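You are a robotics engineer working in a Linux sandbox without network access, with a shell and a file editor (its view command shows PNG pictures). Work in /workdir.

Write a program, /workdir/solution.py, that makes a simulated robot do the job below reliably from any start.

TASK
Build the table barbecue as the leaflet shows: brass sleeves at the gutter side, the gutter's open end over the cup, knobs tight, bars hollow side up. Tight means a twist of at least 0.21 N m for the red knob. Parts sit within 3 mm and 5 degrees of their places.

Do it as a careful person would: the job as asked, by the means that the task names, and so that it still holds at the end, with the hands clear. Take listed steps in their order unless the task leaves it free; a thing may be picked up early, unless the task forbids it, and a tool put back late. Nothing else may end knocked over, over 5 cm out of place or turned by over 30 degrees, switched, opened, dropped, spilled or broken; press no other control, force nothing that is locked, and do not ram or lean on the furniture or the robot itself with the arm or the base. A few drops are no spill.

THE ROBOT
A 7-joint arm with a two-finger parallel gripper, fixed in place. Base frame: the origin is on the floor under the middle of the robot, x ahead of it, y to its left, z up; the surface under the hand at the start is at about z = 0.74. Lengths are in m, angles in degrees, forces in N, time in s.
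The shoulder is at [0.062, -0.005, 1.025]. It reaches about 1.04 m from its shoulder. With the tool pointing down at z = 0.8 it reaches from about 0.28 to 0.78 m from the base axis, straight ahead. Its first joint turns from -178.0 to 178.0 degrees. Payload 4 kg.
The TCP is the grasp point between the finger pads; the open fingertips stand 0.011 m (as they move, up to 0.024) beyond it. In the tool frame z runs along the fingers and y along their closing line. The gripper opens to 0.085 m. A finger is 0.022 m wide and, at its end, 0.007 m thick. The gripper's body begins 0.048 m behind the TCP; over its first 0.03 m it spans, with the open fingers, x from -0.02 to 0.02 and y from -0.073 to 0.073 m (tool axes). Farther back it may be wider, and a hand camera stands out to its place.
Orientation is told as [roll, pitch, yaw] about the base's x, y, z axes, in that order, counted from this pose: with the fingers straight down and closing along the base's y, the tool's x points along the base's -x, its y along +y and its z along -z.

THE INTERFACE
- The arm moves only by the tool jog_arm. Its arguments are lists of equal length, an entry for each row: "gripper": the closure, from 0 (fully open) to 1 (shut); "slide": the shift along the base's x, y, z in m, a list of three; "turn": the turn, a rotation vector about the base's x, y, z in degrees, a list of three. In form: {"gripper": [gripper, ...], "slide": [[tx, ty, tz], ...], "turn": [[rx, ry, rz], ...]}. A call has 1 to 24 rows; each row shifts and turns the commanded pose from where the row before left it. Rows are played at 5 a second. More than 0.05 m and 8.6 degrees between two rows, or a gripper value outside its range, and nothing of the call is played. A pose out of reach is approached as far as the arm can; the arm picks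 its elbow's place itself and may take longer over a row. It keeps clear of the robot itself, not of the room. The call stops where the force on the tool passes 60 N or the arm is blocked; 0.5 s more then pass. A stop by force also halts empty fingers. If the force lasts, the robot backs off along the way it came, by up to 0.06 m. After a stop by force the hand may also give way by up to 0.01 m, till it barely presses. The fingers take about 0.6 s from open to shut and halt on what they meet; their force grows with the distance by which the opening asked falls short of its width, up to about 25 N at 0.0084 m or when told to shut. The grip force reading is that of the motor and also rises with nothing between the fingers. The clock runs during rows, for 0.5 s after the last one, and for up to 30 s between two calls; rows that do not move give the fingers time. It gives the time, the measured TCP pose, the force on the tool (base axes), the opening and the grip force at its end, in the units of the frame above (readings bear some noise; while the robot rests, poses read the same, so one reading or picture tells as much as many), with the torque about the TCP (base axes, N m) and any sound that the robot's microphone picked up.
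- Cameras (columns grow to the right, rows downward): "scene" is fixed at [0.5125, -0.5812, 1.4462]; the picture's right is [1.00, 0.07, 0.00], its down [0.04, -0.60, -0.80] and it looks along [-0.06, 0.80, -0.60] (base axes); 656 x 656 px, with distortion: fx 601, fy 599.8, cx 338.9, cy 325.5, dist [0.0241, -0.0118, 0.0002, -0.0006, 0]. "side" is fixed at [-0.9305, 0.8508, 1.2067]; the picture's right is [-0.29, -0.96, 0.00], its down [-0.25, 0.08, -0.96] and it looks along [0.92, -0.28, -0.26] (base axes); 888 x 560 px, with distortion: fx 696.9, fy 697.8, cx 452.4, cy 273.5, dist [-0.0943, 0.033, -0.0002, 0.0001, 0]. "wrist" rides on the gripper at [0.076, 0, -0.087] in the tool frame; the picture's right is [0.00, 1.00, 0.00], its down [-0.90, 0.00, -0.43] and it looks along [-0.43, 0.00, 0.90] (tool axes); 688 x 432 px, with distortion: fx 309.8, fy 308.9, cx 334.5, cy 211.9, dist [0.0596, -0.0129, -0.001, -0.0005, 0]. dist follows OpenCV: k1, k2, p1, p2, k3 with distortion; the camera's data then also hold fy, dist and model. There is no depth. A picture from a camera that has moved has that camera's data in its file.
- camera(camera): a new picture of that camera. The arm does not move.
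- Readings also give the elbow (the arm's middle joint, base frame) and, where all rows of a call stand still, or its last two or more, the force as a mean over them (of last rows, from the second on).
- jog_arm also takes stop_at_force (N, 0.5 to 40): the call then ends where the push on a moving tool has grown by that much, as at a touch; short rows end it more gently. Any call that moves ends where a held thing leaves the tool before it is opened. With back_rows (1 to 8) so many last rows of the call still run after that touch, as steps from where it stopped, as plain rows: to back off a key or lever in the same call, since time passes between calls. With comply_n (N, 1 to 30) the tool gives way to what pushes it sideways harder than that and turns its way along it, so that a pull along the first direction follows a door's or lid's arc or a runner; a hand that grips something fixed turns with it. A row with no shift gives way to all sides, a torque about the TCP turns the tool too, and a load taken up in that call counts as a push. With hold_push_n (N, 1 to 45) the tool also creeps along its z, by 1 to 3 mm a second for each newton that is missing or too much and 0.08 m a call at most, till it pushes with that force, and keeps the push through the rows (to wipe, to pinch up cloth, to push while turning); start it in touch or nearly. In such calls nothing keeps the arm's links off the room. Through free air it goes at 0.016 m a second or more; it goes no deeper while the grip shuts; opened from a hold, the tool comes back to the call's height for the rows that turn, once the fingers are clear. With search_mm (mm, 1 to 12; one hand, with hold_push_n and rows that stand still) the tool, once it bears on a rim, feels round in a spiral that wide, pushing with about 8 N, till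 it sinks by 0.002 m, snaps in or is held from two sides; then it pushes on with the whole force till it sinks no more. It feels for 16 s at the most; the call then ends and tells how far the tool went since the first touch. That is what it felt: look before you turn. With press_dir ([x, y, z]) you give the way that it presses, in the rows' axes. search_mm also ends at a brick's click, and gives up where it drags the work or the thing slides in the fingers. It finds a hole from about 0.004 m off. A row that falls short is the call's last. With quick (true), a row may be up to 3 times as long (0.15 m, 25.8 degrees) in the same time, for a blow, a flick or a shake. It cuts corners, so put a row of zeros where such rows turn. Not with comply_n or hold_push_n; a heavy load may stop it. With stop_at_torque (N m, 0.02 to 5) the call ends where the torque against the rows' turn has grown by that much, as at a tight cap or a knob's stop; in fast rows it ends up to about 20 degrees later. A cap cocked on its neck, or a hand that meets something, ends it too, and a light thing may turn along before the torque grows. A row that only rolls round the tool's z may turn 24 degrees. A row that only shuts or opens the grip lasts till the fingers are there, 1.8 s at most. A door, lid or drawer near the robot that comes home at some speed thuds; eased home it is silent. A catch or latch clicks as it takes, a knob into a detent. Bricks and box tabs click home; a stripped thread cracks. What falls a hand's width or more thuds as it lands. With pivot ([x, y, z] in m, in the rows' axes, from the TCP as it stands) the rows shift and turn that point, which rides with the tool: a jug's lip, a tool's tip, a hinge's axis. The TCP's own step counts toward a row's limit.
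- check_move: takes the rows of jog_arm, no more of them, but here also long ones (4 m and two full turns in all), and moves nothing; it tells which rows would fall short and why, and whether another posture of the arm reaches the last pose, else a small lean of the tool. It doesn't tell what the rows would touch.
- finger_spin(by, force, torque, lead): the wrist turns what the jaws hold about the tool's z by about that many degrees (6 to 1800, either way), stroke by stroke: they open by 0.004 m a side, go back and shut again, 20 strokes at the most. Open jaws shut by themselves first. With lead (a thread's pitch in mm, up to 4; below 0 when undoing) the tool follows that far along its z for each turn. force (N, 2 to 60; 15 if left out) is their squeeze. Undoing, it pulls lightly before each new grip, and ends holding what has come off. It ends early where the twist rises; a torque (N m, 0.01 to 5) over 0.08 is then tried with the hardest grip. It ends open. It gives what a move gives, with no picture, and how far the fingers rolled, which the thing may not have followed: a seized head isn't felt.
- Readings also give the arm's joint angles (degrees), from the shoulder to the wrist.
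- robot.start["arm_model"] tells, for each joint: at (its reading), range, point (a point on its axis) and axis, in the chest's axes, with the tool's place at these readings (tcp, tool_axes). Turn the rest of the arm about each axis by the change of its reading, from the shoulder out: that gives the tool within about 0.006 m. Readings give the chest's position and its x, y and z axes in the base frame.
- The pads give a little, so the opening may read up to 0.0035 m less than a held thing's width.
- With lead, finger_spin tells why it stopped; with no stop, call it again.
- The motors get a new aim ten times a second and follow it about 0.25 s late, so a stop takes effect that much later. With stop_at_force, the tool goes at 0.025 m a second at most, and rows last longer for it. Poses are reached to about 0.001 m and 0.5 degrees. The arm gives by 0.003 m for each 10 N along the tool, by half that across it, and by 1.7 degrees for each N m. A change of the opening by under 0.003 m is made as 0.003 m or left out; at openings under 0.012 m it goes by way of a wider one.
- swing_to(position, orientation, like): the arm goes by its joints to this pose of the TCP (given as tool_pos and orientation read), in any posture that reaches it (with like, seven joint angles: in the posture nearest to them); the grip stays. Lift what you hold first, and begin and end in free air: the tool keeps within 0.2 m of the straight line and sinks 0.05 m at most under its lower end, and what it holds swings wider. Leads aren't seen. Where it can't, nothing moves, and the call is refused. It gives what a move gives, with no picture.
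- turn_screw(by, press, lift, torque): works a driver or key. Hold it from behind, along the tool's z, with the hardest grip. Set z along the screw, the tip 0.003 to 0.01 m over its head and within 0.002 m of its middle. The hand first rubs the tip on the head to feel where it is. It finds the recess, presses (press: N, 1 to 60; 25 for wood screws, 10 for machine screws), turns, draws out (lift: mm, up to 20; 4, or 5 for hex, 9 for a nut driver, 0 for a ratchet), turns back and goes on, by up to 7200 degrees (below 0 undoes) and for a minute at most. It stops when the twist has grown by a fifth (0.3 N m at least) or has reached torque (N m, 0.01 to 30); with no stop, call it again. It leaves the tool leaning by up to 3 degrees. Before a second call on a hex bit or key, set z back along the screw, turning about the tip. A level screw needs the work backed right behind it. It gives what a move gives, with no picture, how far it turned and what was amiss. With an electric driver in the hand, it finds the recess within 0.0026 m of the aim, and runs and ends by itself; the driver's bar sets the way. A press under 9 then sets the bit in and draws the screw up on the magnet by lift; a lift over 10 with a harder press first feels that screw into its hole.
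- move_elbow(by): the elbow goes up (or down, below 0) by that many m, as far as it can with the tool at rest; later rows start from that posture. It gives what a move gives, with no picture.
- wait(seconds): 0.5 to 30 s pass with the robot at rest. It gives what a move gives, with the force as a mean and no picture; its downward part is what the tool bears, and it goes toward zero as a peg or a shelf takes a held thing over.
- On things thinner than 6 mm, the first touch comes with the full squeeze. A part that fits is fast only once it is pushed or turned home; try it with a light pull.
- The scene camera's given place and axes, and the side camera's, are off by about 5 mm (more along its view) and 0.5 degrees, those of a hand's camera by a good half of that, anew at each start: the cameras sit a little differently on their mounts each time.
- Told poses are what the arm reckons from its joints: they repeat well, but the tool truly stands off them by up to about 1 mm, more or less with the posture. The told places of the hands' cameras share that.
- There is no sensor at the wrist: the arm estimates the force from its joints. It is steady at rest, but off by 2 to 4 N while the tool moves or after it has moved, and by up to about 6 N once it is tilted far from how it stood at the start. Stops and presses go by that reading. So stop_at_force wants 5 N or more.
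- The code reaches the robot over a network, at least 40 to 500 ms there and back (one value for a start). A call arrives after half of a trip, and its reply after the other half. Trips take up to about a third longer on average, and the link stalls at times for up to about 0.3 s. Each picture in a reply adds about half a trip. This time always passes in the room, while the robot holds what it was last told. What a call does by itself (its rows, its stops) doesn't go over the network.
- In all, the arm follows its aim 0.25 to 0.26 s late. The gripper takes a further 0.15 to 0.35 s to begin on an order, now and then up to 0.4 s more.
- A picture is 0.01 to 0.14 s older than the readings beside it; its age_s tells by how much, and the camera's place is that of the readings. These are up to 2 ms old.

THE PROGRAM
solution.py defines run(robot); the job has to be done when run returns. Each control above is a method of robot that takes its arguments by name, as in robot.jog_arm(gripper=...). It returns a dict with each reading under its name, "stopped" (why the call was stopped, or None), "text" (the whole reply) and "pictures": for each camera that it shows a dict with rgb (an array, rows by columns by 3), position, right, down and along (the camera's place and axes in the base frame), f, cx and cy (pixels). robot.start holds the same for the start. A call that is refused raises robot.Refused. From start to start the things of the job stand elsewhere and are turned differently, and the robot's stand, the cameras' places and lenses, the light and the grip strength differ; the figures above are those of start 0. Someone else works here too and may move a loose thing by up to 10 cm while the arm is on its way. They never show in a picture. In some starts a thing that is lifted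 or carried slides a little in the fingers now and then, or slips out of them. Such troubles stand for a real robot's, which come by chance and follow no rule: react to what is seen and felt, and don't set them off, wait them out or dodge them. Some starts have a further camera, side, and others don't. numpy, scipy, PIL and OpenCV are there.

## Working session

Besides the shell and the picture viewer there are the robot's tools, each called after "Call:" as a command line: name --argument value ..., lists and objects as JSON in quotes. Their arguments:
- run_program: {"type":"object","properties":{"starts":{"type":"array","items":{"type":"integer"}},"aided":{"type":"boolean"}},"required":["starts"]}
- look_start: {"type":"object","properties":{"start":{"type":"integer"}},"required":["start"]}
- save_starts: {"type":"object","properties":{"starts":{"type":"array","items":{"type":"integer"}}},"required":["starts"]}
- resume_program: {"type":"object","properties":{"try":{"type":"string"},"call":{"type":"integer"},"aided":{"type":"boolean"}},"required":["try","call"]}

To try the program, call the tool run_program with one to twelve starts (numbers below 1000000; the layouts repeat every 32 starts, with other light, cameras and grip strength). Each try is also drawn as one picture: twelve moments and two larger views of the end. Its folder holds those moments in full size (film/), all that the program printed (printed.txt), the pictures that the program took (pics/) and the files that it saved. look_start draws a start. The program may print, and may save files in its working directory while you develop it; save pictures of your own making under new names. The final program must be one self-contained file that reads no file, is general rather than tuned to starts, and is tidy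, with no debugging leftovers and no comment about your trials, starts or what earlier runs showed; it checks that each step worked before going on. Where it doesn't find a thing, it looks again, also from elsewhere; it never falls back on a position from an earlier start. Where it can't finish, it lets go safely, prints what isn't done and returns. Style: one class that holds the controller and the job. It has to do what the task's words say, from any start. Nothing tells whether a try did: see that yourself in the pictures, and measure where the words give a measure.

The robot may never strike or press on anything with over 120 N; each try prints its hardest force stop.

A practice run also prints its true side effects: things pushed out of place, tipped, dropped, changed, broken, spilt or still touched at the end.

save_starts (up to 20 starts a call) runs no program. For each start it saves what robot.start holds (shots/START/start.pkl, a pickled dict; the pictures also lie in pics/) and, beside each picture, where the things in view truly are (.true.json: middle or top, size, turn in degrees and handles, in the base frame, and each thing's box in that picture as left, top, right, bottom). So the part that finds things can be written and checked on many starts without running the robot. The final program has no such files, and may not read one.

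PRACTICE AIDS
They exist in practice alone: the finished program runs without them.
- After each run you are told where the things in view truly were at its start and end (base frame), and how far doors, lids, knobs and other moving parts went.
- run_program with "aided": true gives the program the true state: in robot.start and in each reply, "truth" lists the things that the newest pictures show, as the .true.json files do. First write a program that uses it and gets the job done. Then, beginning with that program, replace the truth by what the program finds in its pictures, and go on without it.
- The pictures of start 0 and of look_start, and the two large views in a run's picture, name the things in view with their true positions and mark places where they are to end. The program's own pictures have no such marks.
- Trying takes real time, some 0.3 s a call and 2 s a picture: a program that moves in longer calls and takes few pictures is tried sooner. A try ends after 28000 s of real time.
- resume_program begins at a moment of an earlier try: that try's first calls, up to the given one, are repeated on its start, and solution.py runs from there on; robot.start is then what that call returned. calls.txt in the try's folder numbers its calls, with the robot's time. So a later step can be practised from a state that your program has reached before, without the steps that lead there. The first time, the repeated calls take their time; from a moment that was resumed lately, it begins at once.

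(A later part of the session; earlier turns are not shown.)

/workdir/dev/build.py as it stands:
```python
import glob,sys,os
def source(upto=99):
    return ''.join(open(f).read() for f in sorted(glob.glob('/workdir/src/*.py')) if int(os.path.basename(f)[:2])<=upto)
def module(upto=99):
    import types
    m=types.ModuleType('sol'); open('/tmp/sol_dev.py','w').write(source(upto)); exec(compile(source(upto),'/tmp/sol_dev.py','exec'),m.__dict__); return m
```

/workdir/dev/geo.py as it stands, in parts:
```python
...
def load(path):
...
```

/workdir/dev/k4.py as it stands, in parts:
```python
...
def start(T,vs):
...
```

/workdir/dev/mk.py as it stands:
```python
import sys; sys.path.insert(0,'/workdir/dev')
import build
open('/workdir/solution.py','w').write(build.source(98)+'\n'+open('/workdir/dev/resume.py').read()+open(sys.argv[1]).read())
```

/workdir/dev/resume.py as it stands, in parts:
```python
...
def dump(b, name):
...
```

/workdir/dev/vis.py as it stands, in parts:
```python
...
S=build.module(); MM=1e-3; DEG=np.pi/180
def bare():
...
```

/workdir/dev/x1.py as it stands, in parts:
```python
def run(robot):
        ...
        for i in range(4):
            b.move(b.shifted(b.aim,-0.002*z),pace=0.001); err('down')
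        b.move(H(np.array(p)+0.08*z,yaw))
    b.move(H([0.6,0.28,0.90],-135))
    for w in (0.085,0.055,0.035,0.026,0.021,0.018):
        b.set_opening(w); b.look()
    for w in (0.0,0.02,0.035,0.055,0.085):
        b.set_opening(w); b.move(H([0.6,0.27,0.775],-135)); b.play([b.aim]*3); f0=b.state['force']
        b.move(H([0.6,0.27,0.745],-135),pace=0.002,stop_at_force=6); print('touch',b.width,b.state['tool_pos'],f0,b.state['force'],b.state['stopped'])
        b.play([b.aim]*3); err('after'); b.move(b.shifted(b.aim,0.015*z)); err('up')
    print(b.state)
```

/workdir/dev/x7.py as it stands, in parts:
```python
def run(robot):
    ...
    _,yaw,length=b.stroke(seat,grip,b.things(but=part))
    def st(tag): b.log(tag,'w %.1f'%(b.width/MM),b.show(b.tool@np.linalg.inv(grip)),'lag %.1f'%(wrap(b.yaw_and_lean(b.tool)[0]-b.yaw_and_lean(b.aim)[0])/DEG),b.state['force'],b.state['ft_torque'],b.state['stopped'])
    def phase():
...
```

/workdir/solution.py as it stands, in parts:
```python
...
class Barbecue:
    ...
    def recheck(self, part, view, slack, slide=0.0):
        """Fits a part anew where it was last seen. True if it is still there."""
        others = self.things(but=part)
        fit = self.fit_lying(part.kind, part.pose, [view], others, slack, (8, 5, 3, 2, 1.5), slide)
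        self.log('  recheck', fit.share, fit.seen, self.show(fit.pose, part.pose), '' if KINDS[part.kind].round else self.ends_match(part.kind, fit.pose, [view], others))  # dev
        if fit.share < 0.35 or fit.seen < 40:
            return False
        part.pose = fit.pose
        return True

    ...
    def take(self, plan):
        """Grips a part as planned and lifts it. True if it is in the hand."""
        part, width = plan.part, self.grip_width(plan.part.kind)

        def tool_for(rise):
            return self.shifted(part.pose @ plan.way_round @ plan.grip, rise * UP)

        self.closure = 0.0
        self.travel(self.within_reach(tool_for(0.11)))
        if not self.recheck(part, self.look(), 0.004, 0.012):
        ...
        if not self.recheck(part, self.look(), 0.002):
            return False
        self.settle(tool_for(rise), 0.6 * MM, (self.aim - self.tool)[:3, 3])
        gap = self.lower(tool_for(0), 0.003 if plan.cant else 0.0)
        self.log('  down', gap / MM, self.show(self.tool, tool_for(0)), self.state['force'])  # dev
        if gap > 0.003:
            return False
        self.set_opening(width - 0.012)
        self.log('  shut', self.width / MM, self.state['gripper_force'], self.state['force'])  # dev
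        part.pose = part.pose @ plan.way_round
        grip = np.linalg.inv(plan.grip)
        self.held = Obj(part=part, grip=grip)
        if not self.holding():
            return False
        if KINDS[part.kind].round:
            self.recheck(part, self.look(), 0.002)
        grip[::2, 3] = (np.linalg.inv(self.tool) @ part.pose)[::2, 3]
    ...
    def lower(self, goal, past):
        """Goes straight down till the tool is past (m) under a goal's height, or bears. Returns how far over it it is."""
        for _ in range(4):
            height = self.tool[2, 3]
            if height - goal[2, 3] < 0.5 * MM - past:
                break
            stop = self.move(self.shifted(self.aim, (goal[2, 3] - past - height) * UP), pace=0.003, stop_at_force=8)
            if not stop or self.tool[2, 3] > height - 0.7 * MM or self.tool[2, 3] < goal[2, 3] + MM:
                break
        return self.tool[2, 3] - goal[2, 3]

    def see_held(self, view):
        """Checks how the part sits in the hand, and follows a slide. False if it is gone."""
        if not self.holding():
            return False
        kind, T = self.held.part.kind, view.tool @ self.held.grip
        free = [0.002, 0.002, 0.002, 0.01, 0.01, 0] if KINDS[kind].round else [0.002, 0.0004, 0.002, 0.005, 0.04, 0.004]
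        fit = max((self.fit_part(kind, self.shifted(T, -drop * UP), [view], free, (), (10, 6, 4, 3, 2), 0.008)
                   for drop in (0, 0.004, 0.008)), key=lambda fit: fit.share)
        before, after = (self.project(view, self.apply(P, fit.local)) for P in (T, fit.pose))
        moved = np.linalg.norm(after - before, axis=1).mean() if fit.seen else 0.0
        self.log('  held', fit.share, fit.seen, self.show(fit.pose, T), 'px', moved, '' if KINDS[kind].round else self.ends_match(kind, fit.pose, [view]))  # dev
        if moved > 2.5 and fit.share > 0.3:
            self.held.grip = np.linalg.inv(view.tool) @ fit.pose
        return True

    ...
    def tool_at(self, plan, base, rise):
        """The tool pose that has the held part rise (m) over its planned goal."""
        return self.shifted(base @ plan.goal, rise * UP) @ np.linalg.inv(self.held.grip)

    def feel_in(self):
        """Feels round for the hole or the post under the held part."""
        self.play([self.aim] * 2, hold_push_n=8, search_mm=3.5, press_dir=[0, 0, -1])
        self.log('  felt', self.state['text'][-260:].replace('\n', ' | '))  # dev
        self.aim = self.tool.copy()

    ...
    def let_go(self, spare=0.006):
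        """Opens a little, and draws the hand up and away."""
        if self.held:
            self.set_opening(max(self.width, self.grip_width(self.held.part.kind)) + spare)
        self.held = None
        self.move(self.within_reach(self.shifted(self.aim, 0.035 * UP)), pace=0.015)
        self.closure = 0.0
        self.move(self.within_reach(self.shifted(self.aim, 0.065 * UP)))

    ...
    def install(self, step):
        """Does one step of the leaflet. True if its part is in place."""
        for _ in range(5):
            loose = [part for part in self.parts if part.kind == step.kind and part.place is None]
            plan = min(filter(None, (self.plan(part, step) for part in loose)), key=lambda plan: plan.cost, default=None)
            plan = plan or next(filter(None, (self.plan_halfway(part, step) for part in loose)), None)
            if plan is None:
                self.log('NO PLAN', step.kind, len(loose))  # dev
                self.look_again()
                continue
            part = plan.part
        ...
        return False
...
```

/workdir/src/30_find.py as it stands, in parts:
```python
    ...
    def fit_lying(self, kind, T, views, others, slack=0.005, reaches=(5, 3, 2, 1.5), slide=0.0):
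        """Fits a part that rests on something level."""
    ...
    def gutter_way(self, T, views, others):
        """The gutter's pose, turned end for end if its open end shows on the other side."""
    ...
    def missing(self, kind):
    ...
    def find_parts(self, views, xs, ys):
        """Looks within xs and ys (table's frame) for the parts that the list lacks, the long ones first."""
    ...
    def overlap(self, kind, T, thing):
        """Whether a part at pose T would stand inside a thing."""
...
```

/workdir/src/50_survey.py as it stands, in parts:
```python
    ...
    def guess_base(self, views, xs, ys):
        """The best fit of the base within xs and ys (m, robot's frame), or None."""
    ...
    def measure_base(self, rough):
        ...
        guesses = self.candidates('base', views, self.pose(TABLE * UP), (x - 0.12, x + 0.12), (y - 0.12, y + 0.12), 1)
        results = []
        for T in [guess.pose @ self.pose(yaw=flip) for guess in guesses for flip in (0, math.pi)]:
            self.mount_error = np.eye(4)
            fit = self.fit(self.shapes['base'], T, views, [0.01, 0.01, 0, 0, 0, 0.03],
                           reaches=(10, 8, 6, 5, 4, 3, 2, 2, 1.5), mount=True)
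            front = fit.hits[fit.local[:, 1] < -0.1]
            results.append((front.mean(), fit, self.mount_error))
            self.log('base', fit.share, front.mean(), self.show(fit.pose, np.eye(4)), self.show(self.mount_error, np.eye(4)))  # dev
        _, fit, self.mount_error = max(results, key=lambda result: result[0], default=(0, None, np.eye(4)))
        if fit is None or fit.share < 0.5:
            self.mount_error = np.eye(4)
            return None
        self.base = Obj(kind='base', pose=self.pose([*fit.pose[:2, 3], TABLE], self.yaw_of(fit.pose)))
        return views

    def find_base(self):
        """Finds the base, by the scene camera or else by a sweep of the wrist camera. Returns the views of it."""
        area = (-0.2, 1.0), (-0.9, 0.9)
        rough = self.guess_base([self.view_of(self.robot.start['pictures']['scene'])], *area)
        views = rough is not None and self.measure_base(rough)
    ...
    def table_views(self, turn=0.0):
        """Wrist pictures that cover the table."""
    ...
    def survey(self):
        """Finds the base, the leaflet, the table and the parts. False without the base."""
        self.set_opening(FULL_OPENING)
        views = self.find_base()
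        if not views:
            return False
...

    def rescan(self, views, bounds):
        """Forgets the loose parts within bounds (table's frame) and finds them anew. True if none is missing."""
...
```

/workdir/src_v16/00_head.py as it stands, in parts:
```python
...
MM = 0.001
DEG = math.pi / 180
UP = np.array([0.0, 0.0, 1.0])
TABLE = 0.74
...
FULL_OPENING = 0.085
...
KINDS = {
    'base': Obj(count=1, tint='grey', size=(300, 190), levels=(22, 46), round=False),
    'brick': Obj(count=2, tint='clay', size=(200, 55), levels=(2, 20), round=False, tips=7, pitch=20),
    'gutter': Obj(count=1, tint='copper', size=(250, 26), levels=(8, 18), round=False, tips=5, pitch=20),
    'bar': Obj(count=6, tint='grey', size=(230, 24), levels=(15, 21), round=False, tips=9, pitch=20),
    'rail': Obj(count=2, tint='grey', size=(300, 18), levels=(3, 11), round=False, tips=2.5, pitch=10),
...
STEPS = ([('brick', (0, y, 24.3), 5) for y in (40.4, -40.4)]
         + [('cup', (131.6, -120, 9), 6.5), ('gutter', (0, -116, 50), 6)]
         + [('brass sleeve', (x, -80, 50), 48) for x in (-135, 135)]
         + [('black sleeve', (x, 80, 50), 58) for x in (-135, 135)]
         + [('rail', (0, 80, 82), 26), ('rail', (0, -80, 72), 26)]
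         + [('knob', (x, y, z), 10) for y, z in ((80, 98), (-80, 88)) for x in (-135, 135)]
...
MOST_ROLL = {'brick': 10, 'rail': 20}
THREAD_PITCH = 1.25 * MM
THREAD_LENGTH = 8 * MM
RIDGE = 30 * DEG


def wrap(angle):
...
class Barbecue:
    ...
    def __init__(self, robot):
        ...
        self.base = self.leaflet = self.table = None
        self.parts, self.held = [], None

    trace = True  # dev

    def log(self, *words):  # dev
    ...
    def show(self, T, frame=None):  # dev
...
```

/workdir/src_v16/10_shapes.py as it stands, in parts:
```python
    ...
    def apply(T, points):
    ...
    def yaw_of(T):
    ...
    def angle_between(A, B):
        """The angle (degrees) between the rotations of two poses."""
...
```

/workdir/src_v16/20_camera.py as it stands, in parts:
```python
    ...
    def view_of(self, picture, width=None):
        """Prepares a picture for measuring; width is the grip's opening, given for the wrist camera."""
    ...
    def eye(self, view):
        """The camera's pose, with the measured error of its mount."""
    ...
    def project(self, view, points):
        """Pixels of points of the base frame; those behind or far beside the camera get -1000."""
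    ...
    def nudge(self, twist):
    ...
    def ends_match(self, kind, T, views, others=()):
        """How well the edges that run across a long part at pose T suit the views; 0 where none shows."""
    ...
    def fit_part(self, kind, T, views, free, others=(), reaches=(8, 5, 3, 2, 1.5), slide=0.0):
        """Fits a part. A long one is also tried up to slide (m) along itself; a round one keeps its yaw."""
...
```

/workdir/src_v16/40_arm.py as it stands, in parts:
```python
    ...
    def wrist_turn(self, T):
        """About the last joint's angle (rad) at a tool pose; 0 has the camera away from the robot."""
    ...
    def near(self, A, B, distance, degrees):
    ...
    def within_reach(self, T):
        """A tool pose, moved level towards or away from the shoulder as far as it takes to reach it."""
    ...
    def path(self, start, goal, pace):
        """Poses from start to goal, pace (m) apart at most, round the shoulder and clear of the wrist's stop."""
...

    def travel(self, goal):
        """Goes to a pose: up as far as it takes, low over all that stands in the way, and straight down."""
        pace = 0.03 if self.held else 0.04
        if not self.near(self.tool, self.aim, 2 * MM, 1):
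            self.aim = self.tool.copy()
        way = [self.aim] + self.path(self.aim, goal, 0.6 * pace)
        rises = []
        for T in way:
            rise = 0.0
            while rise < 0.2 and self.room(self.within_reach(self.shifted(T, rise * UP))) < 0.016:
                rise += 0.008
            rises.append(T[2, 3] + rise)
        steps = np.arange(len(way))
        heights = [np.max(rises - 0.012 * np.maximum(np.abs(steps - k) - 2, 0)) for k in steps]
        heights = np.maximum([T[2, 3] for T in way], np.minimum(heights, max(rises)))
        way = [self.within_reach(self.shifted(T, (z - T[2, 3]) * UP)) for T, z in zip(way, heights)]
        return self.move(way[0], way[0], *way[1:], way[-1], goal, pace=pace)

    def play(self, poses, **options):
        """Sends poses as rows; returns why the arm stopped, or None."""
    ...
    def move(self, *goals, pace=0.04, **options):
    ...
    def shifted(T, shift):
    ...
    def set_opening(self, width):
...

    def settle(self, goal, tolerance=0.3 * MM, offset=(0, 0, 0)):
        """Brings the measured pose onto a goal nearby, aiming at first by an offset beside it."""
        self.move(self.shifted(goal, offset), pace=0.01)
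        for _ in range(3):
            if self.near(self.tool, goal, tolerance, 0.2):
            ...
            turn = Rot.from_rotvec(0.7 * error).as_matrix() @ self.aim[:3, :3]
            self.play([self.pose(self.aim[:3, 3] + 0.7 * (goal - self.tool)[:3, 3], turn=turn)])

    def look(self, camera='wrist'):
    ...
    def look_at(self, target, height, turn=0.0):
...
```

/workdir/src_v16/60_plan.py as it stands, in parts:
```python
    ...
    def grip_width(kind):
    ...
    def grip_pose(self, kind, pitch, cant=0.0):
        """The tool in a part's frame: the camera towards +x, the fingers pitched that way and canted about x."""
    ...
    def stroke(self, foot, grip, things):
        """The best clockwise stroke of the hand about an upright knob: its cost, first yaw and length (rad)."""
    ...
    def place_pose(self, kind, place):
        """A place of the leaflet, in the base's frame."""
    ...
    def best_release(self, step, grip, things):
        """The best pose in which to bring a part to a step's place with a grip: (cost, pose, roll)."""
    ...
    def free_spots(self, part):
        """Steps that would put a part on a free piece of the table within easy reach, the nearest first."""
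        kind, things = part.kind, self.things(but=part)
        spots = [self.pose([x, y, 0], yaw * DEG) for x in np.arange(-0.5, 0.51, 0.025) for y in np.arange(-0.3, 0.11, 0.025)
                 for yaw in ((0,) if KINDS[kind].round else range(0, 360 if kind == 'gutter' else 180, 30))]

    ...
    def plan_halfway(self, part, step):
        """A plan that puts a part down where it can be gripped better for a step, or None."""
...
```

```bash
cd /workdir && python - <<'E'
def sub(f,a,b):
    s=open(f).read(); assert s.count(a)==1,(f,a,s.count(a))
    open(f,'w').write(s.replace(a,b))
F='src/40_arm.py'
sub(F,'''    def travel(self, goal):
        """Goes to a pose: up as far as it takes, low over all that stands in the way, and straight down."""
        pace = 0.03 if self.held else 0.04
        if not self.near(self.tool, self.aim, 2 * MM, 1):
            self.aim = self.tool.copy()
        way = [self.aim] + self.path(self.aim, goal, 0.6 * pace)
''','''    def travel(self, goal):
        """Goes to a pose through free air. True if it got there, with what it held."""
        pace = 0.03 if self.held else 0.04
        for _ in range(2):
            if not self.near(self.tool, self.aim, 2 * MM, 1):
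                self.aim = self.tool.copy()
            stop = self.move(*self.route(goal, 0.6 * pace), pace=pace)
            if stop: self.log('NOTE travel', stop[:60])  # dev
            if self.held and not self.holding():
                return False
            if not stop:
                return True
            self.rise(0.03)
        return False

    def route(self, goal, pace):
        """Poses that lead up as far as it takes, low over all that stands in the way, and straight down to a goal."""
        way = [self.aim] + self.path(self.aim, goal, pace)
''')
sub(F,'''        return self.move(way[0], way[0], *way[1:], way[-1], goal, pace=pace)
''','''        return [way[0], *way, way[-1], goal]

    def rise(self, height, **options):
        return self.move(self.within_reach(self.shifted(self.aim, height * UP)), **options)
''')
sub(F,'''    def settle(self, goal, tolerance=0.3 * MM, offset=(0, 0, 0)):
        """Brings the measured pose onto a goal nearby, aiming at first by an offset beside it."""
        self.move(self.shifted(goal, offset), pace=0.01)
''','''    def settle(self, goal, tolerance, **options):
        """Brings the measured pose onto a goal nearby. False if something stopped it."""
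        if self.move(self.shifted(goal, (self.aim - self.tool)[:3, 3]), pace=0.01, **options):
            return False
''')
sub(F,'''            self.play([self.pose(self.aim[:3, 3] + 0.7 * (goal - self.tool)[:3, 3], turn=turn)])
''','''            self.move(self.pose(self.aim[:3, 3] + 0.7 * (goal - self.tool)[:3, 3], turn=turn))
        return True
''')
s=open(F).read().rstrip('\n')
s+='''

    def views_of(self, target):
        """Wrist pictures of a point from three sides."""
        self.closure = 0.0
        turns = [60, 0, -60][::1 if self.wrist_turn(self.aim) > 0 else -1]
        return [self.look_at(target, 0.22, turn * DEG) for turn in turns]

'''
open(F,'w').write(s)

F='src/50_survey.py'
sub(F,'''        results = []
        for T in''','''        results, known = [], self.mount_error
        for T in''')
sub(F,'''[0.01, 0.01, 0, 0, 0, 0.03],
                           reaches=(10, 8, 6, 5, 4, 3, 2, 2, 1.5), mount=True)''','''[0.01, 0.01, 0, 0, 0, 0.03],
                           [Obj(kind=part.kind, pose=T @ part.place.local) for part in self.parts if part.place],
                           (10, 8, 6, 5, 4, 3, 2, 2, 1.5), mount=True)''')
sub(F,'''default=(0, None, np.eye(4)))
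        if fit is None or fit.share < 0.5:
            self.mount_error = np.eye(4)
            return None
        self.base = Obj(kind='base', pose=self.pose([*fit.pose[:2, 3], TABLE], self.yaw_of(fit.pose)))
        return views

    def find_base(self):
''','''default=(0, None, known))
        if fit is None or fit.share < 0.5:
            self.mount_error = known
            return None
        self.note_base(fit.pose)
        return views

    def note_base(self, T):
        """Takes a new pose of the base; the parts in place go along."""
        self.base = Obj(kind='base', pose=self.pose([*T[:2, 3], TABLE], self.yaw_of(T)))
        for part in self.parts:
            if part.place:
                part.pose = self.base.pose @ part.place.local

    def follow_base(self, views):
        """Checks in pictures of it that the base has not shifted, and follows it if it has."""
        fit = self.fit(self.shapes['base'], self.base.pose, views, [0.004, 0.004, 0, 0, 0, 0.01], self.parts,
                       (10, 8, 6, 4, 3, 2))
        self.log('NOTE follow', fit.share, self.show(fit.pose))  # dev
        if fit.share < 0.35:
            self.find_base(self.look('scene'))
        elif not self.near(fit.pose, self.base.pose, 1.5 * MM, 0.3):
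            self.note_base(fit.pose)

    def find_base(self, scene):
''')
sub(F,'''        rough = self.guess_base([self.view_of(self.robot.start['pictures']['scene'])], *area)''','''        rough = self.guess_base([scene], *area)''')
sub(F,'''        views = self.find_base()
''','''        views = self.find_base(self.view_of(self.robot.start['pictures']['scene']))
''')
s=open(F).read()
s=s[:s.index('    def rescan(')]+'''    def on_its_foot(self, T):
        """Whether a part at pose T stands level on the table."""
        return abs(T[2, 3] - TABLE) < 0.002 and T[2, 2] > math.cos(3 * DEG)

    def rescan(self, views, bounds):
        """Forgets the parts on the table within bounds (table's frame) and finds them anew. True if none is missing."""
        def within(part):
            at = self.apply(np.linalg.inv(self.table.pose), part.pose[:3, 3])[:2]
            return self.on_its_foot(part.pose) and (at > bounds[0]).all() and (at < bounds[1]).all()

        self.parts = [part for part in self.parts if not within(part)]
        self.find_parts(views, *(bounds + [[-0.01], [0.01]]).T)
        self.log('rescan', {kind: self.missing(kind) for kind in list(KINDS)[1:] if self.missing(kind)})  # dev
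        return not any(self.missing(kind) for kind in list(KINDS)[1:])

    def look_again(self, turns=(0, -70)):
        """Goes over the whole table, from one side after another while a part is missing."""
        self.closure = 0.0
        views = []
        for turn in turns:
            views += self.table_views(turn * DEG)
            if self.rescan(views, self.table.bounds):
                return

    def heights(self, points, things):
        """The height of what lies under points, leaving the posts out."""
        heights = np.full(len(points), TABLE)
        for thing in things:
            for solid in self.shapes[thing.kind].solids:
                if thing is not self.base or solid.rod is None:
                    planes = solid.planes @ np.linalg.inv(thing.pose)
                    slopes = np.where(np.abs(planes[:, 2]) < 1e-6, 1e-6, planes[:, 2])
                    z = -(points[:, :2] @ planes[:, :2].T + planes[:, 3]) / slopes
                    top, bottom = z[:, slopes > 0].min(1), z[:, slopes < 0].max(1)
                    heights = np.where(top > bottom, np.maximum(heights, top), heights)
        return heights

    def dropped(self, kind, T, things):
        """The pose in which a part would come to rest if let down from T."""
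        T = self.pose(T[:3, 3], self.yaw_of(T))
        length, width = np.array(KINDS[kind].size) * MM * (0.3 if KINDS[kind].round else 0.49)
        x, y = (grid.ravel() for grid in np.meshgrid(np.linspace(-length, length, 41), (-width, 0, width)))
        heights = self.heights(self.apply(T, np.c_[x, y, 0 * x]), things)
        slopes = np.zeros(1) if KINDS[kind].round else np.linspace(-0.5, 0.5, 101)
        middles = (heights - slopes[:, None] * x).max(1)
        best = np.argmin(middles + 1e-4 * np.abs(slopes))
        T[2, 3] = middles[best]
        return T @ self.nudge([0, 0, 0, 0, -math.atan(slopes[best]), 0])

    def find_askew(self, kind, last, place, views):
        """The pose of a part that has come to rest near where it last was, or at its place; else None."""
        things, steps = self.things(), np.arange(-3, 4) * 0.01
        if KINDS[kind].round:
            starts = [self.pose([x, y, 0]) for x in steps for y in steps]
        else:
            starts = [self.pose([x, y, 0], yaw * DEG) for x in steps[1::2] for y in steps for yaw in (-5, 0, 5)]
        starts = [self.dropped(kind, last @ T, things) for T in starts]
        starts += [self.shifted(place, z * UP) for z in (0, 0.005, 0.01) if self.near(last, place, 0.08, 180)]
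        shape, free = self.shapes[kind], [0.006, 0.006, 0.004, 0.1, 0.05, 0.05 * (not KINDS[kind].round)]
        rough = sorted((self.fit(shape, T, views, free, things, (9, 5)) for T in starts), key=lambda fit: -fit.hits.sum())
        fits = [self.fit_part(kind, fit.pose, views, free, things, (5, 3, 2, 1.5), 0.02) for fit in rough[:6]]
        self.log('NOTE askew', [(round(fit.share, 2), fit.seen) for fit in fits[:3]])  # dev
        fits = [fit for fit in fits if fit.share > 0.5 and fit.seen > 80
                and not any(self.overlap(kind, fit.pose, part) for part in self.parts if part.kind == kind)]
        return max(fits, key=lambda fit: fit.hits.sum()).pose if fits else None

    def search(self, part, last, step):
        """Finds a part again that is not where it should be; last is the pose at which it was last known."""
        self.parts = [other for other in self.parts if other is not part]
        spot = np.array([*last[:2, 3], self.heights(last[None, :3, 3], self.things())[0]])
        views = self.views_of(spot)
        if np.linalg.norm(spot - self.base.pose[:3, 3]) < 0.2:
            self.follow_base(views)
        pose = self.find_askew(part.kind, last, self.base.pose @ step.local, views)
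        if pose is not None and not self.on_its_foot(pose):
            self.log('NOTE found askew', self.show(pose))  # dev
            self.parts.append(Obj(kind=part.kind, pose=pose, place=None))
        middle = self.apply(np.linalg.inv(self.table.pose), spot)[:2]
        if not self.rescan(views, np.clip([middle - 0.13, middle + 0.13], *self.table.bounds)):
            self.look_again()

'''
open(F,'w').write(s)

F='src/60_plan.py'
sub(F,'''        spots = [self.pose([x, y, 0], yaw * DEG) for x in np.arange(-0.5, 0.51, 0.025) for y in np.arange(-0.3, 0.11, 0.025)
''','''        frame = np.linalg.inv(self.base.pose) @ self.table.pose
        spots = [frame @ self.pose([x, y, 0], yaw * DEG)
                 for x in np.arange(-0.5, 0.51, 0.025) for y in np.arange(-0.3, 0.11, 0.025)
''')
s=open(F).read().rstrip('\n')
s+='''

    def choose(self, step):
        """The plan for a step. A part that lies askew comes first, and one grip is better than two."""
        loose = [part for part in self.parts if part.kind == step.kind and part.place is None]
        for parts in ([part for part in loose if not self.on_its_foot(part.pose)], loose):
            plan = min(filter(None, (self.plan(part, step) for part in parts)), key=lambda plan: plan.cost, default=None)
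            plan = plan or next(filter(None, (self.plan_halfway(part, step) for part in parts)), None)
            if plan:
                return plan
        return None

'''
open(F,'w').write(s)
E
cat > src/70_handle.py <<'E'
    # ------------------------------------------------------------------ taking and placing

    def recheck(self, part, view, slack, slide=0.0):
        """Fits a part anew where it was last seen. True if it is still there."""
        others = self.things(but=part)
        fit = self.fit_lying(part.kind, part.pose, [view], others, slack, (8, 5, 3, 2, 1.5), slide)
        ends = self.ends_match(part.kind, fit.pose, [view], others) if slide and not KINDS[part.kind].round else 0.0
        self.log('  recheck', fit.share, fit.seen, self.show(fit.pose, part.pose), ends)  # dev
        if fit.share < 0.38 or fit.seen < 40 or ends < -4:
            return False
        part.pose = fit.pose
        return True

    def holding(self):
        return self.held is not None and abs(self.width - self.grip_width(self.held.part.kind)) < 0.005

    def take(self, plan):
        """Grips a part as planned and lifts it. True if it is in the hand."""
        part, width = plan.part, self.grip_width(plan.part.kind)

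        def tool_for(rise):
            return self.shifted(part.pose @ plan.way_round @ plan.grip, rise * UP)

        self.closure = 0.0
        if not (self.travel(self.within_reach(tool_for(0.11))) and self.recheck(part, self.look(), 0.004, 0.012)):
            return False
        self.closure = 1 - (width + 0.008) / FULL_OPENING
        rise = self.shapes[part.kind].high[2] - KINDS[part.kind].tips * MM + 0.008
        if self.move(tool_for(rise), pace=0.025) or not self.recheck(part, self.look(), 0.002):
            return False
        self.settle(tool_for(rise), 0.6 * MM)
        gap = self.lower(tool_for(0), 0.003 if plan.cant else 0.0)
        self.log('  down', gap / MM, self.show(self.tool, tool_for(0)), self.state['force'])  # dev
        if gap > 0.003:
            return False
        self.set_opening(width - 0.012)
        self.log('  shut', self.width / MM, self.state['gripper_force'], self.state['force'])  # dev
        part.pose = part.pose @ plan.way_round
        grip = np.linalg.inv(plan.grip)
        self.held = Obj(part=part, grip=grip)
        if not self.holding():
            return False
        if KINDS[part.kind].round:
            self.recheck(part, self.look(), 0.002)
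        grip[::2, 3] = (np.linalg.inv(self.tool) @ part.pose)[::2, 3]
        stop = self.rise(0.04, pace=0.012, **({} if self.on_its_foot(part.pose) else {'stop_at_force': 14}))
        self.log('  lifted', stop, self.width / MM, self.state['force'], self.state['ft_torque'])  # dev
        return not stop and self.holding()

    def lower(self, goal, past):
        """Goes straight down till the tool is past (m) under a goal's height, or bears. Returns how far over it it is."""
        for _ in range(4):
            height = self.tool[2, 3]
            if height - goal[2, 3] < 0.5 * MM - past:
                break
            stop = self.move(self.shifted(self.aim, (goal[2, 3] - past - height) * UP), pace=0.003, stop_at_force=8)
            if not stop or self.tool[2, 3] > height - 0.7 * MM or self.tool[2, 3] < goal[2, 3] + MM:
                break
        return self.tool[2, 3] - goal[2, 3]

    def see_held(self, view):
        """Checks how the part sits in the hand, and follows a slide. False if it is gone."""
        if not self.holding():
            return False
        kind, T = self.held.part.kind, view.tool @ self.held.grip
        sunk = [0.0001, 0.0005, 0.004, 0.005, 0.005, 0] if KINDS[kind].round else [0.002, 0.0004, 0.002, 0.005, 0.04, 0.004]
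        reaches = (10, 6, 4, 3, 2)
        fit = max((self.fit_part(kind, self.shifted(T, -drop * UP), [view], sunk, (), reaches, 0.008)
                   for drop in (0, 0.004, 0.008)), key=lambda fit: fit.share)
        if KINDS[kind].round:
            pushed = self.fit_part(kind, fit.pose, [view], [0.002, 0.001, 0.002, 0.05, 0.1, 0], (), reaches)
            fit = pushed if pushed.share > fit.share + 0.12 else fit
        before, after = (self.project(view, self.apply(P, fit.local)) for P in (T, fit.pose))
        moved = np.linalg.norm(after - before, axis=1).mean() if fit.seen else 0.0
        self.log('  held', fit.share, fit.seen, self.show(fit.pose, T), 'px', moved, '' if KINDS[kind].round else self.ends_match(kind, fit.pose, [view]))  # dev
        if fit.share > 0.35:
            seen = fit.pose if moved > 2.5 else self.shifted(T, (fit.pose - T)[2, 3] * UP)
            self.held.grip = np.linalg.inv(view.tool) @ seen
        return True

    def see_base(self, views):
        """The base's pose as it shows from here; None if it is not where it stood."""
        others = [part for part in self.parts if not (self.held and part is self.held.part)]
        if self.held:
            others.append(Obj(kind=self.held.part.kind, pose=views[-1].tool @ self.held.grip))
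        fit = self.fit(self.shapes['base'], self.base.pose, views, [0.001, 0.001, 0.0005, 0.0005, 0.0005, 0.001],
                       others, (6, 4, 3, 2))
        self.log('  base', fit.share, fit.seen, self.show(fit.pose))  # dev
        return fit.pose if fit.share > 0.28 or fit.seen < 100 else None

    def tool_at(self, plan, base, rise):
        """The tool pose that has the held part rise (m) over its planned goal."""
        return self.shifted(base @ plan.goal, rise * UP) @ np.linalg.inv(self.held.grip)

    def bring(self, plan):
        """Carries the held part to just over its place. Returns the base's pose as seen there, or None."""
        step, base = plan.step, self.base.pose
        if not self.travel(self.within_reach(self.tool_at(plan, base, step.entry + 0.02))):
            return None
        for rise, tolerance in ((0.008, 1.0), (0.004, 0.3 * MM)):
            view = self.look()
            if not self.see_held(view):
                return None
            base = self.see_base([view]) if step.listed else base
            if base is None or not self.settle(self.tool_at(plan, base, step.entry + rise), tolerance, stop_at_force=15):
                self.log('NOTE bring', self.state['stopped'])  # dev
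                return None
        self.log('  over', self.show(self.tool @ self.held.grip, base @ plan.goal), self.state['force'])  # dev
        return base

    def feel_in(self):
        """Feels round for the hole or the post under the held part."""
        self.play([self.aim] * 2, hold_push_n=8, search_mm=3.5, press_dir=[0, 0, -1])
        self.log('  felt', self.state['text'][-260:].replace('\n', ' | '))  # dev
        self.aim = self.tool.copy()

    def put(self, plan):
        """Brings the held part to its place and sets it in. True if it went in."""
        step, rest, past = plan.step, 0.0, 0.0025
        if step.kind == 'knob' and step.listed:
            rest = THREAD_LENGTH
        elif step.kind == 'rail' and plan.roll > 5 * DEG:
            # A tipped rail would bind farther down the posts; let go here, it rights itself and slides down.
            tip = plan.roll
            rest, past = step.entry - ((9.3 * math.cos(tip) - 7.6) / math.sin(tip) + 9 * math.sin(tip)) * MM, 0.0
        for _ in range(3):
            base = self.bring(plan)
            if base is None:
                return False
            gap = self.lower(self.tool_at(plan, base, rest), past)
            self.log('  set', gap / MM, self.show(self.tool @ self.held.grip, base @ plan.goal), self.state['force'], self.state['stopped'])  # dev
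            if gap > 0.0018 and step.listed and self.see_held(self.look()):
                if step.entry > 0.0095 and (self.tool - self.tool_at(plan, base, rest))[2, 3] > 0.0015:
                    self.feel_in()
                gap = self.lower(self.tool_at(plan, base, rest), past)
                self.log('  set', gap / MM, self.show(self.tool @ self.held.grip, base @ plan.goal), self.state['force'], self.state['stopped'])  # dev
            if not self.holding():
                return False
            if gap < (0.002 if step.kind == 'knob' else 0.0028) or not step.listed:
                return True
            self.move(self.tool_at(plan, base, step.entry + 0.012), pace=0.01)
        return False

    def put_aside(self):
        """Puts the held part down on a free piece of the table. True if it stands there."""
        part, grip = self.held.part, np.linalg.inv(self.held.grip)
        for _, spot in zip(range(60), self.free_spots(part)):
            cost, goal, _ = self.best_release(spot, grip, self.things(but=part))
            if cost < math.inf:
                part.pose = goal
                return self.put(Obj(step=spot, roll=0.0, goal=np.linalg.inv(self.base.pose) @ goal))
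        return False

    def let_go(self, spare=0.006):
        """Opens a little, and draws the hand up and away."""
        if self.held:
            self.set_opening(min(max(self.width, self.grip_width(self.held.part.kind)) + spare, FULL_OPENING))
        self.held = None
        self.rise(0.035, pace=0.015)
        self.closure = 0.0
        self.rise(0.065)

    def misfit(self, part, local, views):
        """How far a part is from a pose of the base's frame, as a share of what is allowed; inf if it does not show."""
        base, others = self.see_base(views), self.things(but=part)
        if base is None:
            return math.inf
        want = base @ local
        fit = self.fit_part(part.kind, want, views, [0.002, 0.002, 0.001, 0.02, 0.01, 0.01], others, slide=0.01)
        self.log('  placed', fit.share, fit.seen, self.show(fit.pose, want), '' if KINDS[part.kind].round else self.ends_match(part.kind, fit.pose, views, others))  # dev
        if fit.share < 0.42 or fit.seen < 30:
            return math.inf
        part.pose = fit.pose
        if part.kind == 'gutter' and self.angle_between(self.gutter_way(fit.pose, views, others), fit.pose) > 90:
            part.pose = fit.pose @ self.pose(yaw=math.pi)
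        return max(np.linalg.norm((part.pose - want)[:3, 3]) / (3 * MM), self.angle_between(part.pose, want) / 5)

    def inspect(self, part, local):
        """Like misfit; where one picture leaves doubt, it looks from three sides."""
        part.pose = self.base.pose @ local
        misfit = self.misfit(part, local, [self.look()])
        if misfit > 0.6:
            part.pose = self.base.pose @ local
            views = self.views_of(part.pose[:3, 3])
            self.follow_base(views)
            misfit = self.misfit(part, local, views)
        return misfit

E
cat > src/80_knobs.py <<'E'
    # ------------------------------------------------------------------ knobs

    def turn_about(self, foot, angle, sink=0.0):
        """Turns the hand clockwise about the upright through a point, sinking by sink (m); the grip moves first."""
        n = max(1, math.ceil(abs(angle) / (8.4 * DEG)))
        about = self.pose(foot + (self.aim - self.tool)[:3, 3])
        local = np.linalg.inv(about) @ self.aim
        return self.play([about @ self.pose(-t * sink * UP, -t * angle) @ local for t in np.arange(n + 1) / n])

    def start_thread(self, plan):
        """Gives the held knob its first stroke. Returns how far (rad) it has yet to go."""
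        seat = (self.base.pose @ plan.goal)[:3, 3]
        _, _, length = self.stroke(seat + THREAD_LENGTH * UP, plan.grip, self.things(but=plan.part))
        self.turn_about((self.tool @ self.held.grip)[:3, 3], length, THREAD_LEAD * length + 0.5 * MM)
        self.log('  first stroke', length / DEG, self.show(self.tool @ self.held.grip, self.base.pose @ plan.step.local), self.state['force'], self.state['stopped'])  # dev
        return THREAD_LENGTH / THREAD_LEAD - length

    def see_knob(self, part, seat):
        """Fits a knob on its post, with its height over the seat; None if it does not show."""
        view, free, others = self.look(), [0.001, 0.001, 0.002, 0.005, 0.005], self.things(but=part)
        fit = max((self.fit_part('knob', self.pose(seat + z * UP), [view], free, others) for z in (0, 0.004, 0.008)),
                  key=lambda fit: fit.share)
        fit.height = fit.pose[2, 3] - seat[2]
        self.log('  knob', fit.share, self.show(fit.pose, self.pose(seat)), 'ridge %.1f' % (fit.ridge % RIDGE / DEG))  # dev
        return fit if fit.share > 0.33 else None

    def try_knob(self, seat, angle):
        """Turns the knob by an angle, at first in small steps. Returns the greatest twist (N m) that it stood."""
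        idle, twists = max(self.state['ft_torque'][2], 0.0), []
        for step in [RIDGE / 5] * 5 + [angle - RIDGE]:
            self.turn_about(seat, step)
            twists.append(self.state['ft_torque'][2] - idle)
            if twists[-1] > 3 * TIGHT:
                break
        self.log('    twist', '%.2f' % max(twists), idle, np.round(twists, 2), self.width / MM, self.state['gripper_force'])  # dev
        return max(twists)

    def tighten(self, part, step, left):
        """Screws a started knob home by about left (rad). True if it stays still under a twist over the one asked.

        The squeeze is held low, so that the fingers ride over the ridges before the thread takes harm.
        """
        things, seat = self.things(but=part), (self.base.pose @ step.local)[:3, 3]
        seat[:2] = (seat[:2] + part.pose[:2, 3]) / 2
        grips = [self.grip_pose('knob', pitch * DEG) for pitch in range(0, 46, 5)]
        (cost, first, room), grip = min(((self.stroke(seat, grip, things), grip) for grip in grips),
                                        key=lambda entry: entry[0][0])

        def foot():
            return seat + max(left, 0) * THREAD_LEAD * UP

        self.closure = loose = 1 - 0.04 / FULL_OPENING
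        if cost == math.inf or not self.travel(self.within_reach(self.pose(foot() + 0.025 * UP, first) @ grip)):
            return False
        squeeze, ridge, twist = 0.0215, None, 0.0
        for _ in range(2 * int(left / room) + 20):
            self.settle(self.pose(foot(), first) @ grip, 0.8 * MM)
            if left > 0:
                angle = min(room, left + RIDGE)
                self.closure = 1 - squeeze / FULL_OPENING
                stop = self.turn_about(foot(), angle, THREAD_LEAD * min(angle, left))
                self.log('    stroke %.0f w %.1f' % (angle / DEG, self.width / MM), self.show(self.tool @ np.linalg.inv(grip), self.pose(foot())), self.state['force'], self.state['ft_torque'], stop)  # dev
                left -= angle
            else:
                seen = self.see_knob(part, seat)
                if seen is None or seen.height > 0.007:
                    return False
                if seen.height > 0.003:
                    left, ridge = (seen.height - MM) / THREAD_LEAD, None
                    continue
                if ridge is not None and abs(wrap((seen.ridge - ridge) * 12)) < 12 * 4 * DEG:
                    if twist > 1.8 * TIGHT or squeeze < 0.017:
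                        return twist > 1.2 * TIGHT
                    squeeze -= 0.003
                ridge, lost = seen.ridge, (first - seen.ridge - RIDGE / 2) % RIDGE
                self.turn_about(seat, lost)
                self.closure = 1 - squeeze / FULL_OPENING
                twist = self.try_knob(seat, 2.5 * RIDGE if room - lost > 2.5 * RIDGE else 1.5 * RIDGE)
            self.closure = loose
            self.turn_about(foot(), wrap(self.yaw_of(self.tool @ np.linalg.inv(grip)) - first + room / 2) - room / 2)
        return False

E
cat > src/90_job.py <<'E'
    # ------------------------------------------------------------------ the job

    def install(self, step):
        """Does one step of the leaflet. True if its part is in place."""
        for tries in range(8):
            plan = self.choose(step)
            if plan is None:
                self.log('NO PLAN', step.kind)  # dev
                if tries > 2:
                    break
                self.look_again()
                continue
            part = plan.part
            self.log('STEP', step.kind, self.show(plan.goal, np.eye(4)), 'pitch', plan.pitch, 'roll', round(plan.roll / DEG), 'cost', plan.cost, 'from', self.show(part.pose))  # dev
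            taken = self.take(plan)
            if taken and self.put(plan):
                if self.finish(plan, 0.85 if tries < 3 else 1.0):
                    return True
                continue
            self.log('FAILED', self.width / MM, self.state['stopped'], 'held at', self.held and self.show(self.tool @ self.held.grip))  # dev
            aside = taken and self.holding() and self.put_aside()
            last = self.tool @ self.held.grip if self.held else part.pose
            self.let_go()
            self.tell(part.kind)  # dev
            if aside:
                self.follow_base(self.views_of((self.base.pose @ step.local)[:3, 3]))
            else:
                self.search(part, last, step)
        return False

    def finish(self, plan, allowed):
        """Lets go of a part that went in, tightens a knob, and checks the outcome. True if the step is done."""
        part, step = plan.part, plan.step
        screwed = step.kind == 'knob' and step.listed
        left = self.start_thread(plan) if screwed else 0.0
        self.let_go(0.006 + 0.04 * math.sin(plan.roll))
        if not step.listed:
            part.pose = self.base.pose @ step.local
            return False
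        misfit = self.inspect(part, self.shifted(step.local, left * THREAD_LEAD * UP))
        if screwed and misfit < 1.5:
            step.slack = not self.tighten(part, step, left)
            self.log('  tight', not step.slack)  # dev
            self.let_go()
            misfit = self.inspect(part, step.local)
        if misfit < allowed:
            part.pose, part.place = self.base.pose @ step.local, step
        elif misfit > 2:
            self.search(part, part.pose, step)
        if misfit >= allowed: self.log('NOTE misfit', misfit); self.tell(part.kind)  # dev
        return misfit < allowed

    def final_check(self):
        """Looks the barbecue over, and counts a part as loose again that has left its place."""
        views = self.views_of(self.base.pose[:3, 3] + 0.06 * UP)
        self.follow_base(views)
        for part in [part for part in self.parts if part.place and part.kind in ('cup', 'gutter', 'bar')]:
            step = part.place
            if self.misfit(part, step.local, views) > 1:
                self.look_at((self.base.pose @ step.local)[:3, 3], 0.2)
                if self.inspect(part, step.local) > 1.2:
                    part.place = None
                    self.search(part, part.pose, step)
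                    continue
            part.pose = self.base.pose @ step.local

    def open_steps(self):
        return [step for step in self.steps if not any(part.place is step for part in self.parts)]

    def build(self):
        """Does the leaflet's steps in their order, as far as it gets."""
        if not self.survey():
            return
        for _ in range(2):
            for step in self.open_steps():
                done = self.install(step)
                self.after(step, done)  # dev
                if not done:
                    return
            self.final_check()
            if not self.open_steps():
                return

    def withdraw(self):
        """Puts down what it holds, and takes the hand clear."""
        if self.holding():
            self.put_aside()
        if self.held:
            self.let_go()
        self.closure = 0.0
        self.rise(max(TABLE + 0.28 - self.tool[2, 3], 0.0))

    def run(self):
        for stage in (self.build, self.withdraw):
            try:
                stage()
            except self.robot.Refused as refusal:
                print('The robot refused a move:', refusal)
        if self.base is None:
            print('Not done: the base of the barbecue was not found.')
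        for step in self.open_steps() if self.base else []:
            print('Not done: step %d, the %s is not in its place.' % (self.steps.index(step) + 1, step.kind))
        for step in self.steps:
            if step.slack:
                print('Not done: step %d, the knob could not be proved tight.' % (self.steps.index(step) + 1))
E
python - <<'E'
def sub(f,a,b):
    s=open(f).read(); assert s.count(a)==1,(f,a,s.count(a))
    open(f,'w').write(s.replace(a,b))
F='/workdir/src/00_head.py'
sub(F,'THREAD_PITCH = 1.25 * MM\n','THREAD_LEAD = 1.25 * MM / (2 * math.pi)\n')
sub(F,'RIDGE = 30 * DEG\n','RIDGE = 30 * DEG\nTIGHT = 0.21\n')
sub(F,'''        self.parts, self.held = [], None
''','''        self.parts, self.held = [], None
        self.steps = [Obj(kind=kind, local=self.place_pose(kind, place), entry=entry * MM, listed=True, slack=False)
                      for kind, place, entry in STEPS]
''')
sub(F,'''    trace = True  # dev
''','''    trace = False  # dev
    def tell(self, kind): pass  # dev
    def after(self, step, done): pass  # dev
''')
E
grep -n "THREAD_PITCH\|look_again(\|settle(" src/*.py | cut -c1-150
```

```text
src/40_arm.py:147:    def settle(self, goal, tolerance, **options):
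src/50_survey.py:81:            self.look_again(turns=(-70, 0))
src/50_survey.py:101:    def look_again(self, turns=(0, -70)):
src/50_survey.py:165:            self.look_again()
src/70_handle.py:31:        self.settle(tool_for(rise), 0.6 * MM)
src/70_handle.py:105:            if base is None or not self.settle(self.tool_at(plan, base, step.entry + rise), tolerance, stop_at_force=15):
src/80_knobs.py:57:            self.settle(self.pose(foot(), first) @ grip, 0.8 * MM)
src/90_job.py:11:                self.look_again()
```

```bash
cd /workdir && python - <<'E'
import json,glob,collections
c=collections.Counter()
for f in glob.glob('shots/*/pics/*.true.json'):
    for t in json.load(open(f))['things']: c[t['name']]+=1
print(c)
def sub(f,a,b):
    s=open(f).read(); assert s.count(a)==1,(f,a,s.count(a))
    open(f,'w').write(s.replace(a,b))
F='src/50_survey.py'
sub(F,'''        """Finds a part again that is not where it should be; last is the pose at which it was last known."""''',
'''        """Finds a part again that was last known at a pose. Returns it if it lies askew or on the base."""''')
sub(F,'''        if pose is not None and not self.on_its_foot(pose):
            self.log('NOTE found askew', self.show(pose))  # dev
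            self.parts.append(Obj(kind=part.kind, pose=pose, place=None))
''','''        askew = pose is not None and not self.on_its_foot(pose)
        if askew:
            self.log('NOTE found askew', self.show(pose))  # dev
            part.pose = self.gutter_way(pose, views, self.things()) if part.kind == 'gutter' else pose
            self.parts.append(part)
''')
sub(F,'''*self.table.bounds)):
            self.look_again()
''','''*self.table.bounds)):
            self.look_again()
        return part if askew else None
''')
F='src/90_job.py'
sub(F,'''            if aside:
                self.follow_base(self.views_of((self.base.pose @ step.local)[:3, 3]))
            else:
                self.search(part, last, step)
''','''            place = self.base.pose @ step.local
            if aside:
                self.follow_base(self.views_of(place[:3, 3]))
            elif self.search(part, last, step) and self.near(part.pose, place, 0.004, 181) and step.kind != 'knob':
                if self.inspect(part, step.local) < 0.85:
                    part.pose, part.place = self.base.pose @ step.local, step
                    return True
''')
E
cat > dev/x9.py <<'E'

class Dev(Barbecue):
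    NAMES={'firebrick':'brick','fat cup':'cup','fat gutter':'gutter','notched rail':'rail','short brass sleeve':'brass sleeve','long black sleeve':'black sleeve','grill bar':'bar'}
    def truths(self):
        d={}
        for cam in ('scene','wrist'):
            for t in self.robot.camera(camera=cam).get('truth') or []:
                d[t['name'],tuple(t['centre'])]=t
        return list(d.values())
    def tell(self,kind):
        if 'truth' not in self.robot.start: return
        B=np.linalg.inv(self.base.pose)
        self.log('NOTE truth',[(self.apply(B,t['centre'])/MM).round().astype(int).tolist()+[t['tilt']] for t in self.truths() if self.NAMES.get(t['name'],'knob')==kind and not any(p.kind==kind and np.linalg.norm(p.pose[:2,3]-t['centre'][:2])<0.003 and not t['tilt']>6 for p in self.parts)])
    def after(self,step,done):
        k=self.steps.index(step)
        self.log('DONE',k,done); dump(self,'state%d.pkl'%k)
    def grade(self):
        if 'truth' not in self.robot.start or self.base is None: return
        import json
        T=self.truths(); json.dump(dict(truth=T,base=self.base.pose.tolist()),open('end.json','w'))

def run(robot):
    b=Dev(robot)
    try: b.run()
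    except Exception:
        import traceback; b.log('NOTE CRASH',traceback.format_exc()); print(traceback.format_exc()[-600:])
    b.grade()
E
cat > dev/grade.py <<'E'
import sys,json,numpy as np,os
NAMES={'firebrick':'brick','fat cup':'cup','fat gutter':'gutter','notched rail':'rail','short brass sleeve':'brass','long black sleeve':'black','grill bar':'bar'}
WANT={'brick':[(0,40.4,35.3),(0,-40.4,35.3)],'cup':[(131.6,-120,26)],'gutter':[(0,-116,60)],'brass':[(x,-80,61) for x in(-135,135)],'black':[(x,80,66) for x in(-135,135)],'rail':[(0,80,90),(0,-80,80)],'bar':[(x,0,90.3) for x in range(-100,101,40)]}
for d in sys.argv[1:]:
    f='/workdir/runs/%s/end.json'%d
    if not os.path.exists(f): print(d,'no end'); continue
    j=json.load(open(f)); B=np.linalg.inv(np.array(j['base'])); rows=[]
    for t in j['truth']:
        k=NAMES.get(t['name'])
        if not k: print('?',t); continue
        p=(B@np.r_[t['centre'],1])[:3]*1000; w=np.array(min(WANT[k],key=lambda w:np.linalg.norm(p-w)),float); rows.append((k,p,w,t))
    ref=[(p,w) for k,p,w,t in rows if k in('brass','black','rail') and np.linalg.norm(p-w)<6]
    if len(ref)>2:
        A=np.vstack([[[1,0,-w[1]],[0,1,w[0]]] for p,w in ref]); y=np.concatenate([(p-w)[:2] for p,w in ref]); s=np.linalg.lstsq(A,y,rcond=None)[0]
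    else: s=np.zeros(3)
    out=[]
    for k,p,w,t in sorted(rows,key=lambda r:(r[0],r[2][0])):
        e=p-w-[s[0]-s[2]*w[1],s[1]+s[2]*w[0],0]
        if np.linalg.norm(e)>1.6 or t['tilt']>(5 if k=='bar' else 2): out.append('%s(%.1f,%.1f,%.1f|%s)'%(k,*e,t['tilt']))
    print(d,len(rows),'base off %.1f %.1f'%tuple(s[:2]),' '.join(out))
E
python dev/mk.py dev/x9.py && python -c "
import ast;ast.parse(open('/workdir/solution.py').read())" && python -m pyflakes solution.py 2>&1 | head; cat dev/vis.py | head -30; cat dev/resume.py | grep -n dump
```

```text
Counter({'grill bar': 576, 'firebrick': 192, 'notched rail': 192, 'short brass sleeve': 192, 'long black sleeve': 192, 'fat cup': 96, 'fat gutter': 96})
python3.13: No module named pyflakes
import sys; sys.path.insert(0,'/workdir/dev')
from geo import *
from mont import mont
import build
S=build.module(); MM=1e-3; DEG=np.pi/180
def bare():
    b=S.Barbecue.__new__(S.Barbecue); b.hands={}; b.wood={}; b.base=b.leaflet=b.table=None; b.parts=[]; b.log=lambda *w: print(*['%.2f'%x if isinstance(x,(float,np.floating)) else x for x in w]); b.mount_error=np.eye(4)
    c,s=0.90255,0.43058
    b.mount=b.pose([0.0756,0.0005,-0.0865],turn=np.array([[0,1,0],[-c,0,-s],[-s,0,c]]).T)
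    b.make_shapes(); return b
def wv(b,path,width=0.085): 
    v=b.view_of(load(path),width if 'wrist' in path else None); v.path=path; return v
def draw(b,v,items,scale=2,crop=None,others=(),rot=True):
    im=cv2.resize(cv2.imread(v.path),None,fx=scale,fy=scale,interpolation=cv2.INTER_CUBIC)
    im=(255*(im/255.)**0.8).astype(np.uint8)
    for shape,T in items:
        e=b.match_edges(b.visible_edges(v,shape,T,others),1.5)
        for uv,w,o in zip(e.uv,e.weight,e.offset):
            col=(0,255,0) if w>0.3 and abs(o)<1 else (255,0,255)
            cv2.circle(im,tuple(np.round(((uv+.5)*scale-.5)*16).astype(int).tolist()),14,col,-1,cv2.LINE_AA,4)
    if crop is not None: im=im[int(crop[1]*scale):int(crop[3]*scale),int(crop[0]*scale):int(crop[2]*scale)]
    return cv2.rotate(im,cv2.ROTATE_180) if rot and v.tool is not None else im
def lines_report(b,shape,T,views,reach=3,others=(),minn=8):
    acc={}
    for v in views:
        e=b.match_edges(b.visible_edges(v,shape,T,others),reach)
        if not len(e.uv): continue
        sl=b.edge_slopes(e,b.apply(T,e.local))@T[:3,:3]
        for i in np.unique(e.lines):
            k=(e.lines==i)&(e.weight>0.3)
12:def dump(b, name):
14:    pickle.dump(dict(base=b.base,leaflet=b.leaflet,table=b.table,parts=b.parts,mount_error=b.mount_error,wood=b.wood,mount=b.mount,held=b.held,bias=b.bias,sightings=b.sightings),open(name,'wb'))
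```

```bash
cd /workdir && cat > dev/a1.py <<'E'
from vis import *
import pickle,time,types,json
b=bare(); st=pickle.load(open('/workdir/runs/016_start6/state16.pkl','rb')); b.__dict__.update(st)
b.table=S.Obj(pose=b.base.pose,bounds=st['table'])
calls=[l.split() for l in open('/workdir/runs/016_start6/calls.txt')]
fs=sorted(glob.glob('/workdir/runs/016_start6/pics/*wrist.json'),key=lambda f:int(f.split('/')[-1].split('_')[0]))
ts=[(json.load(open(f)).get('time_s'),f) for f in fs]
print(json.load(open(fs[-1])).keys())
for t,f in ts[-75:-40]: print(t,f[-15:],end=' | ')
E
python dev/a1.py
```

```text
dict_keys(['position', 'right', 'down', 'along', 'f', 'cx', 'cy', 'fy', 'dist', 'model', 'age_s'])
None 1123_wrist.json | None 1125_wrist.json | None 1127_wrist.json | None 1129_wrist.json | None 1131_wrist.json | None 1133_wrist.json | None 1135_wrist.json | None 1137_wrist.json | None 1139_wrist.json | None 1141_wrist.json | None 1147_wrist.json | None 1148_wrist.json | None 1154_wrist.json | None 1156_wrist.json | None 1158_wrist.json | None 1160_wrist.json | None 1162_wrist.json | None 1164_wrist.json | None 1166_wrist.json | None 1168_wrist.json | None 1170_wrist.json | None 1172_wrist.json | None 1174_wrist.json | None 1176_wrist.json | None 1178_wrist.json | None 1180_wrist.json | None 1182_wrist.json | None 1184_wrist.json | None 1192_wrist.json | None 1195_wrist.json | None 1200_wrist.json | None 1209_wrist.json | None 1215_wrist.json | None 1223_wrist.json | None 1228_wrist.json | 
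```

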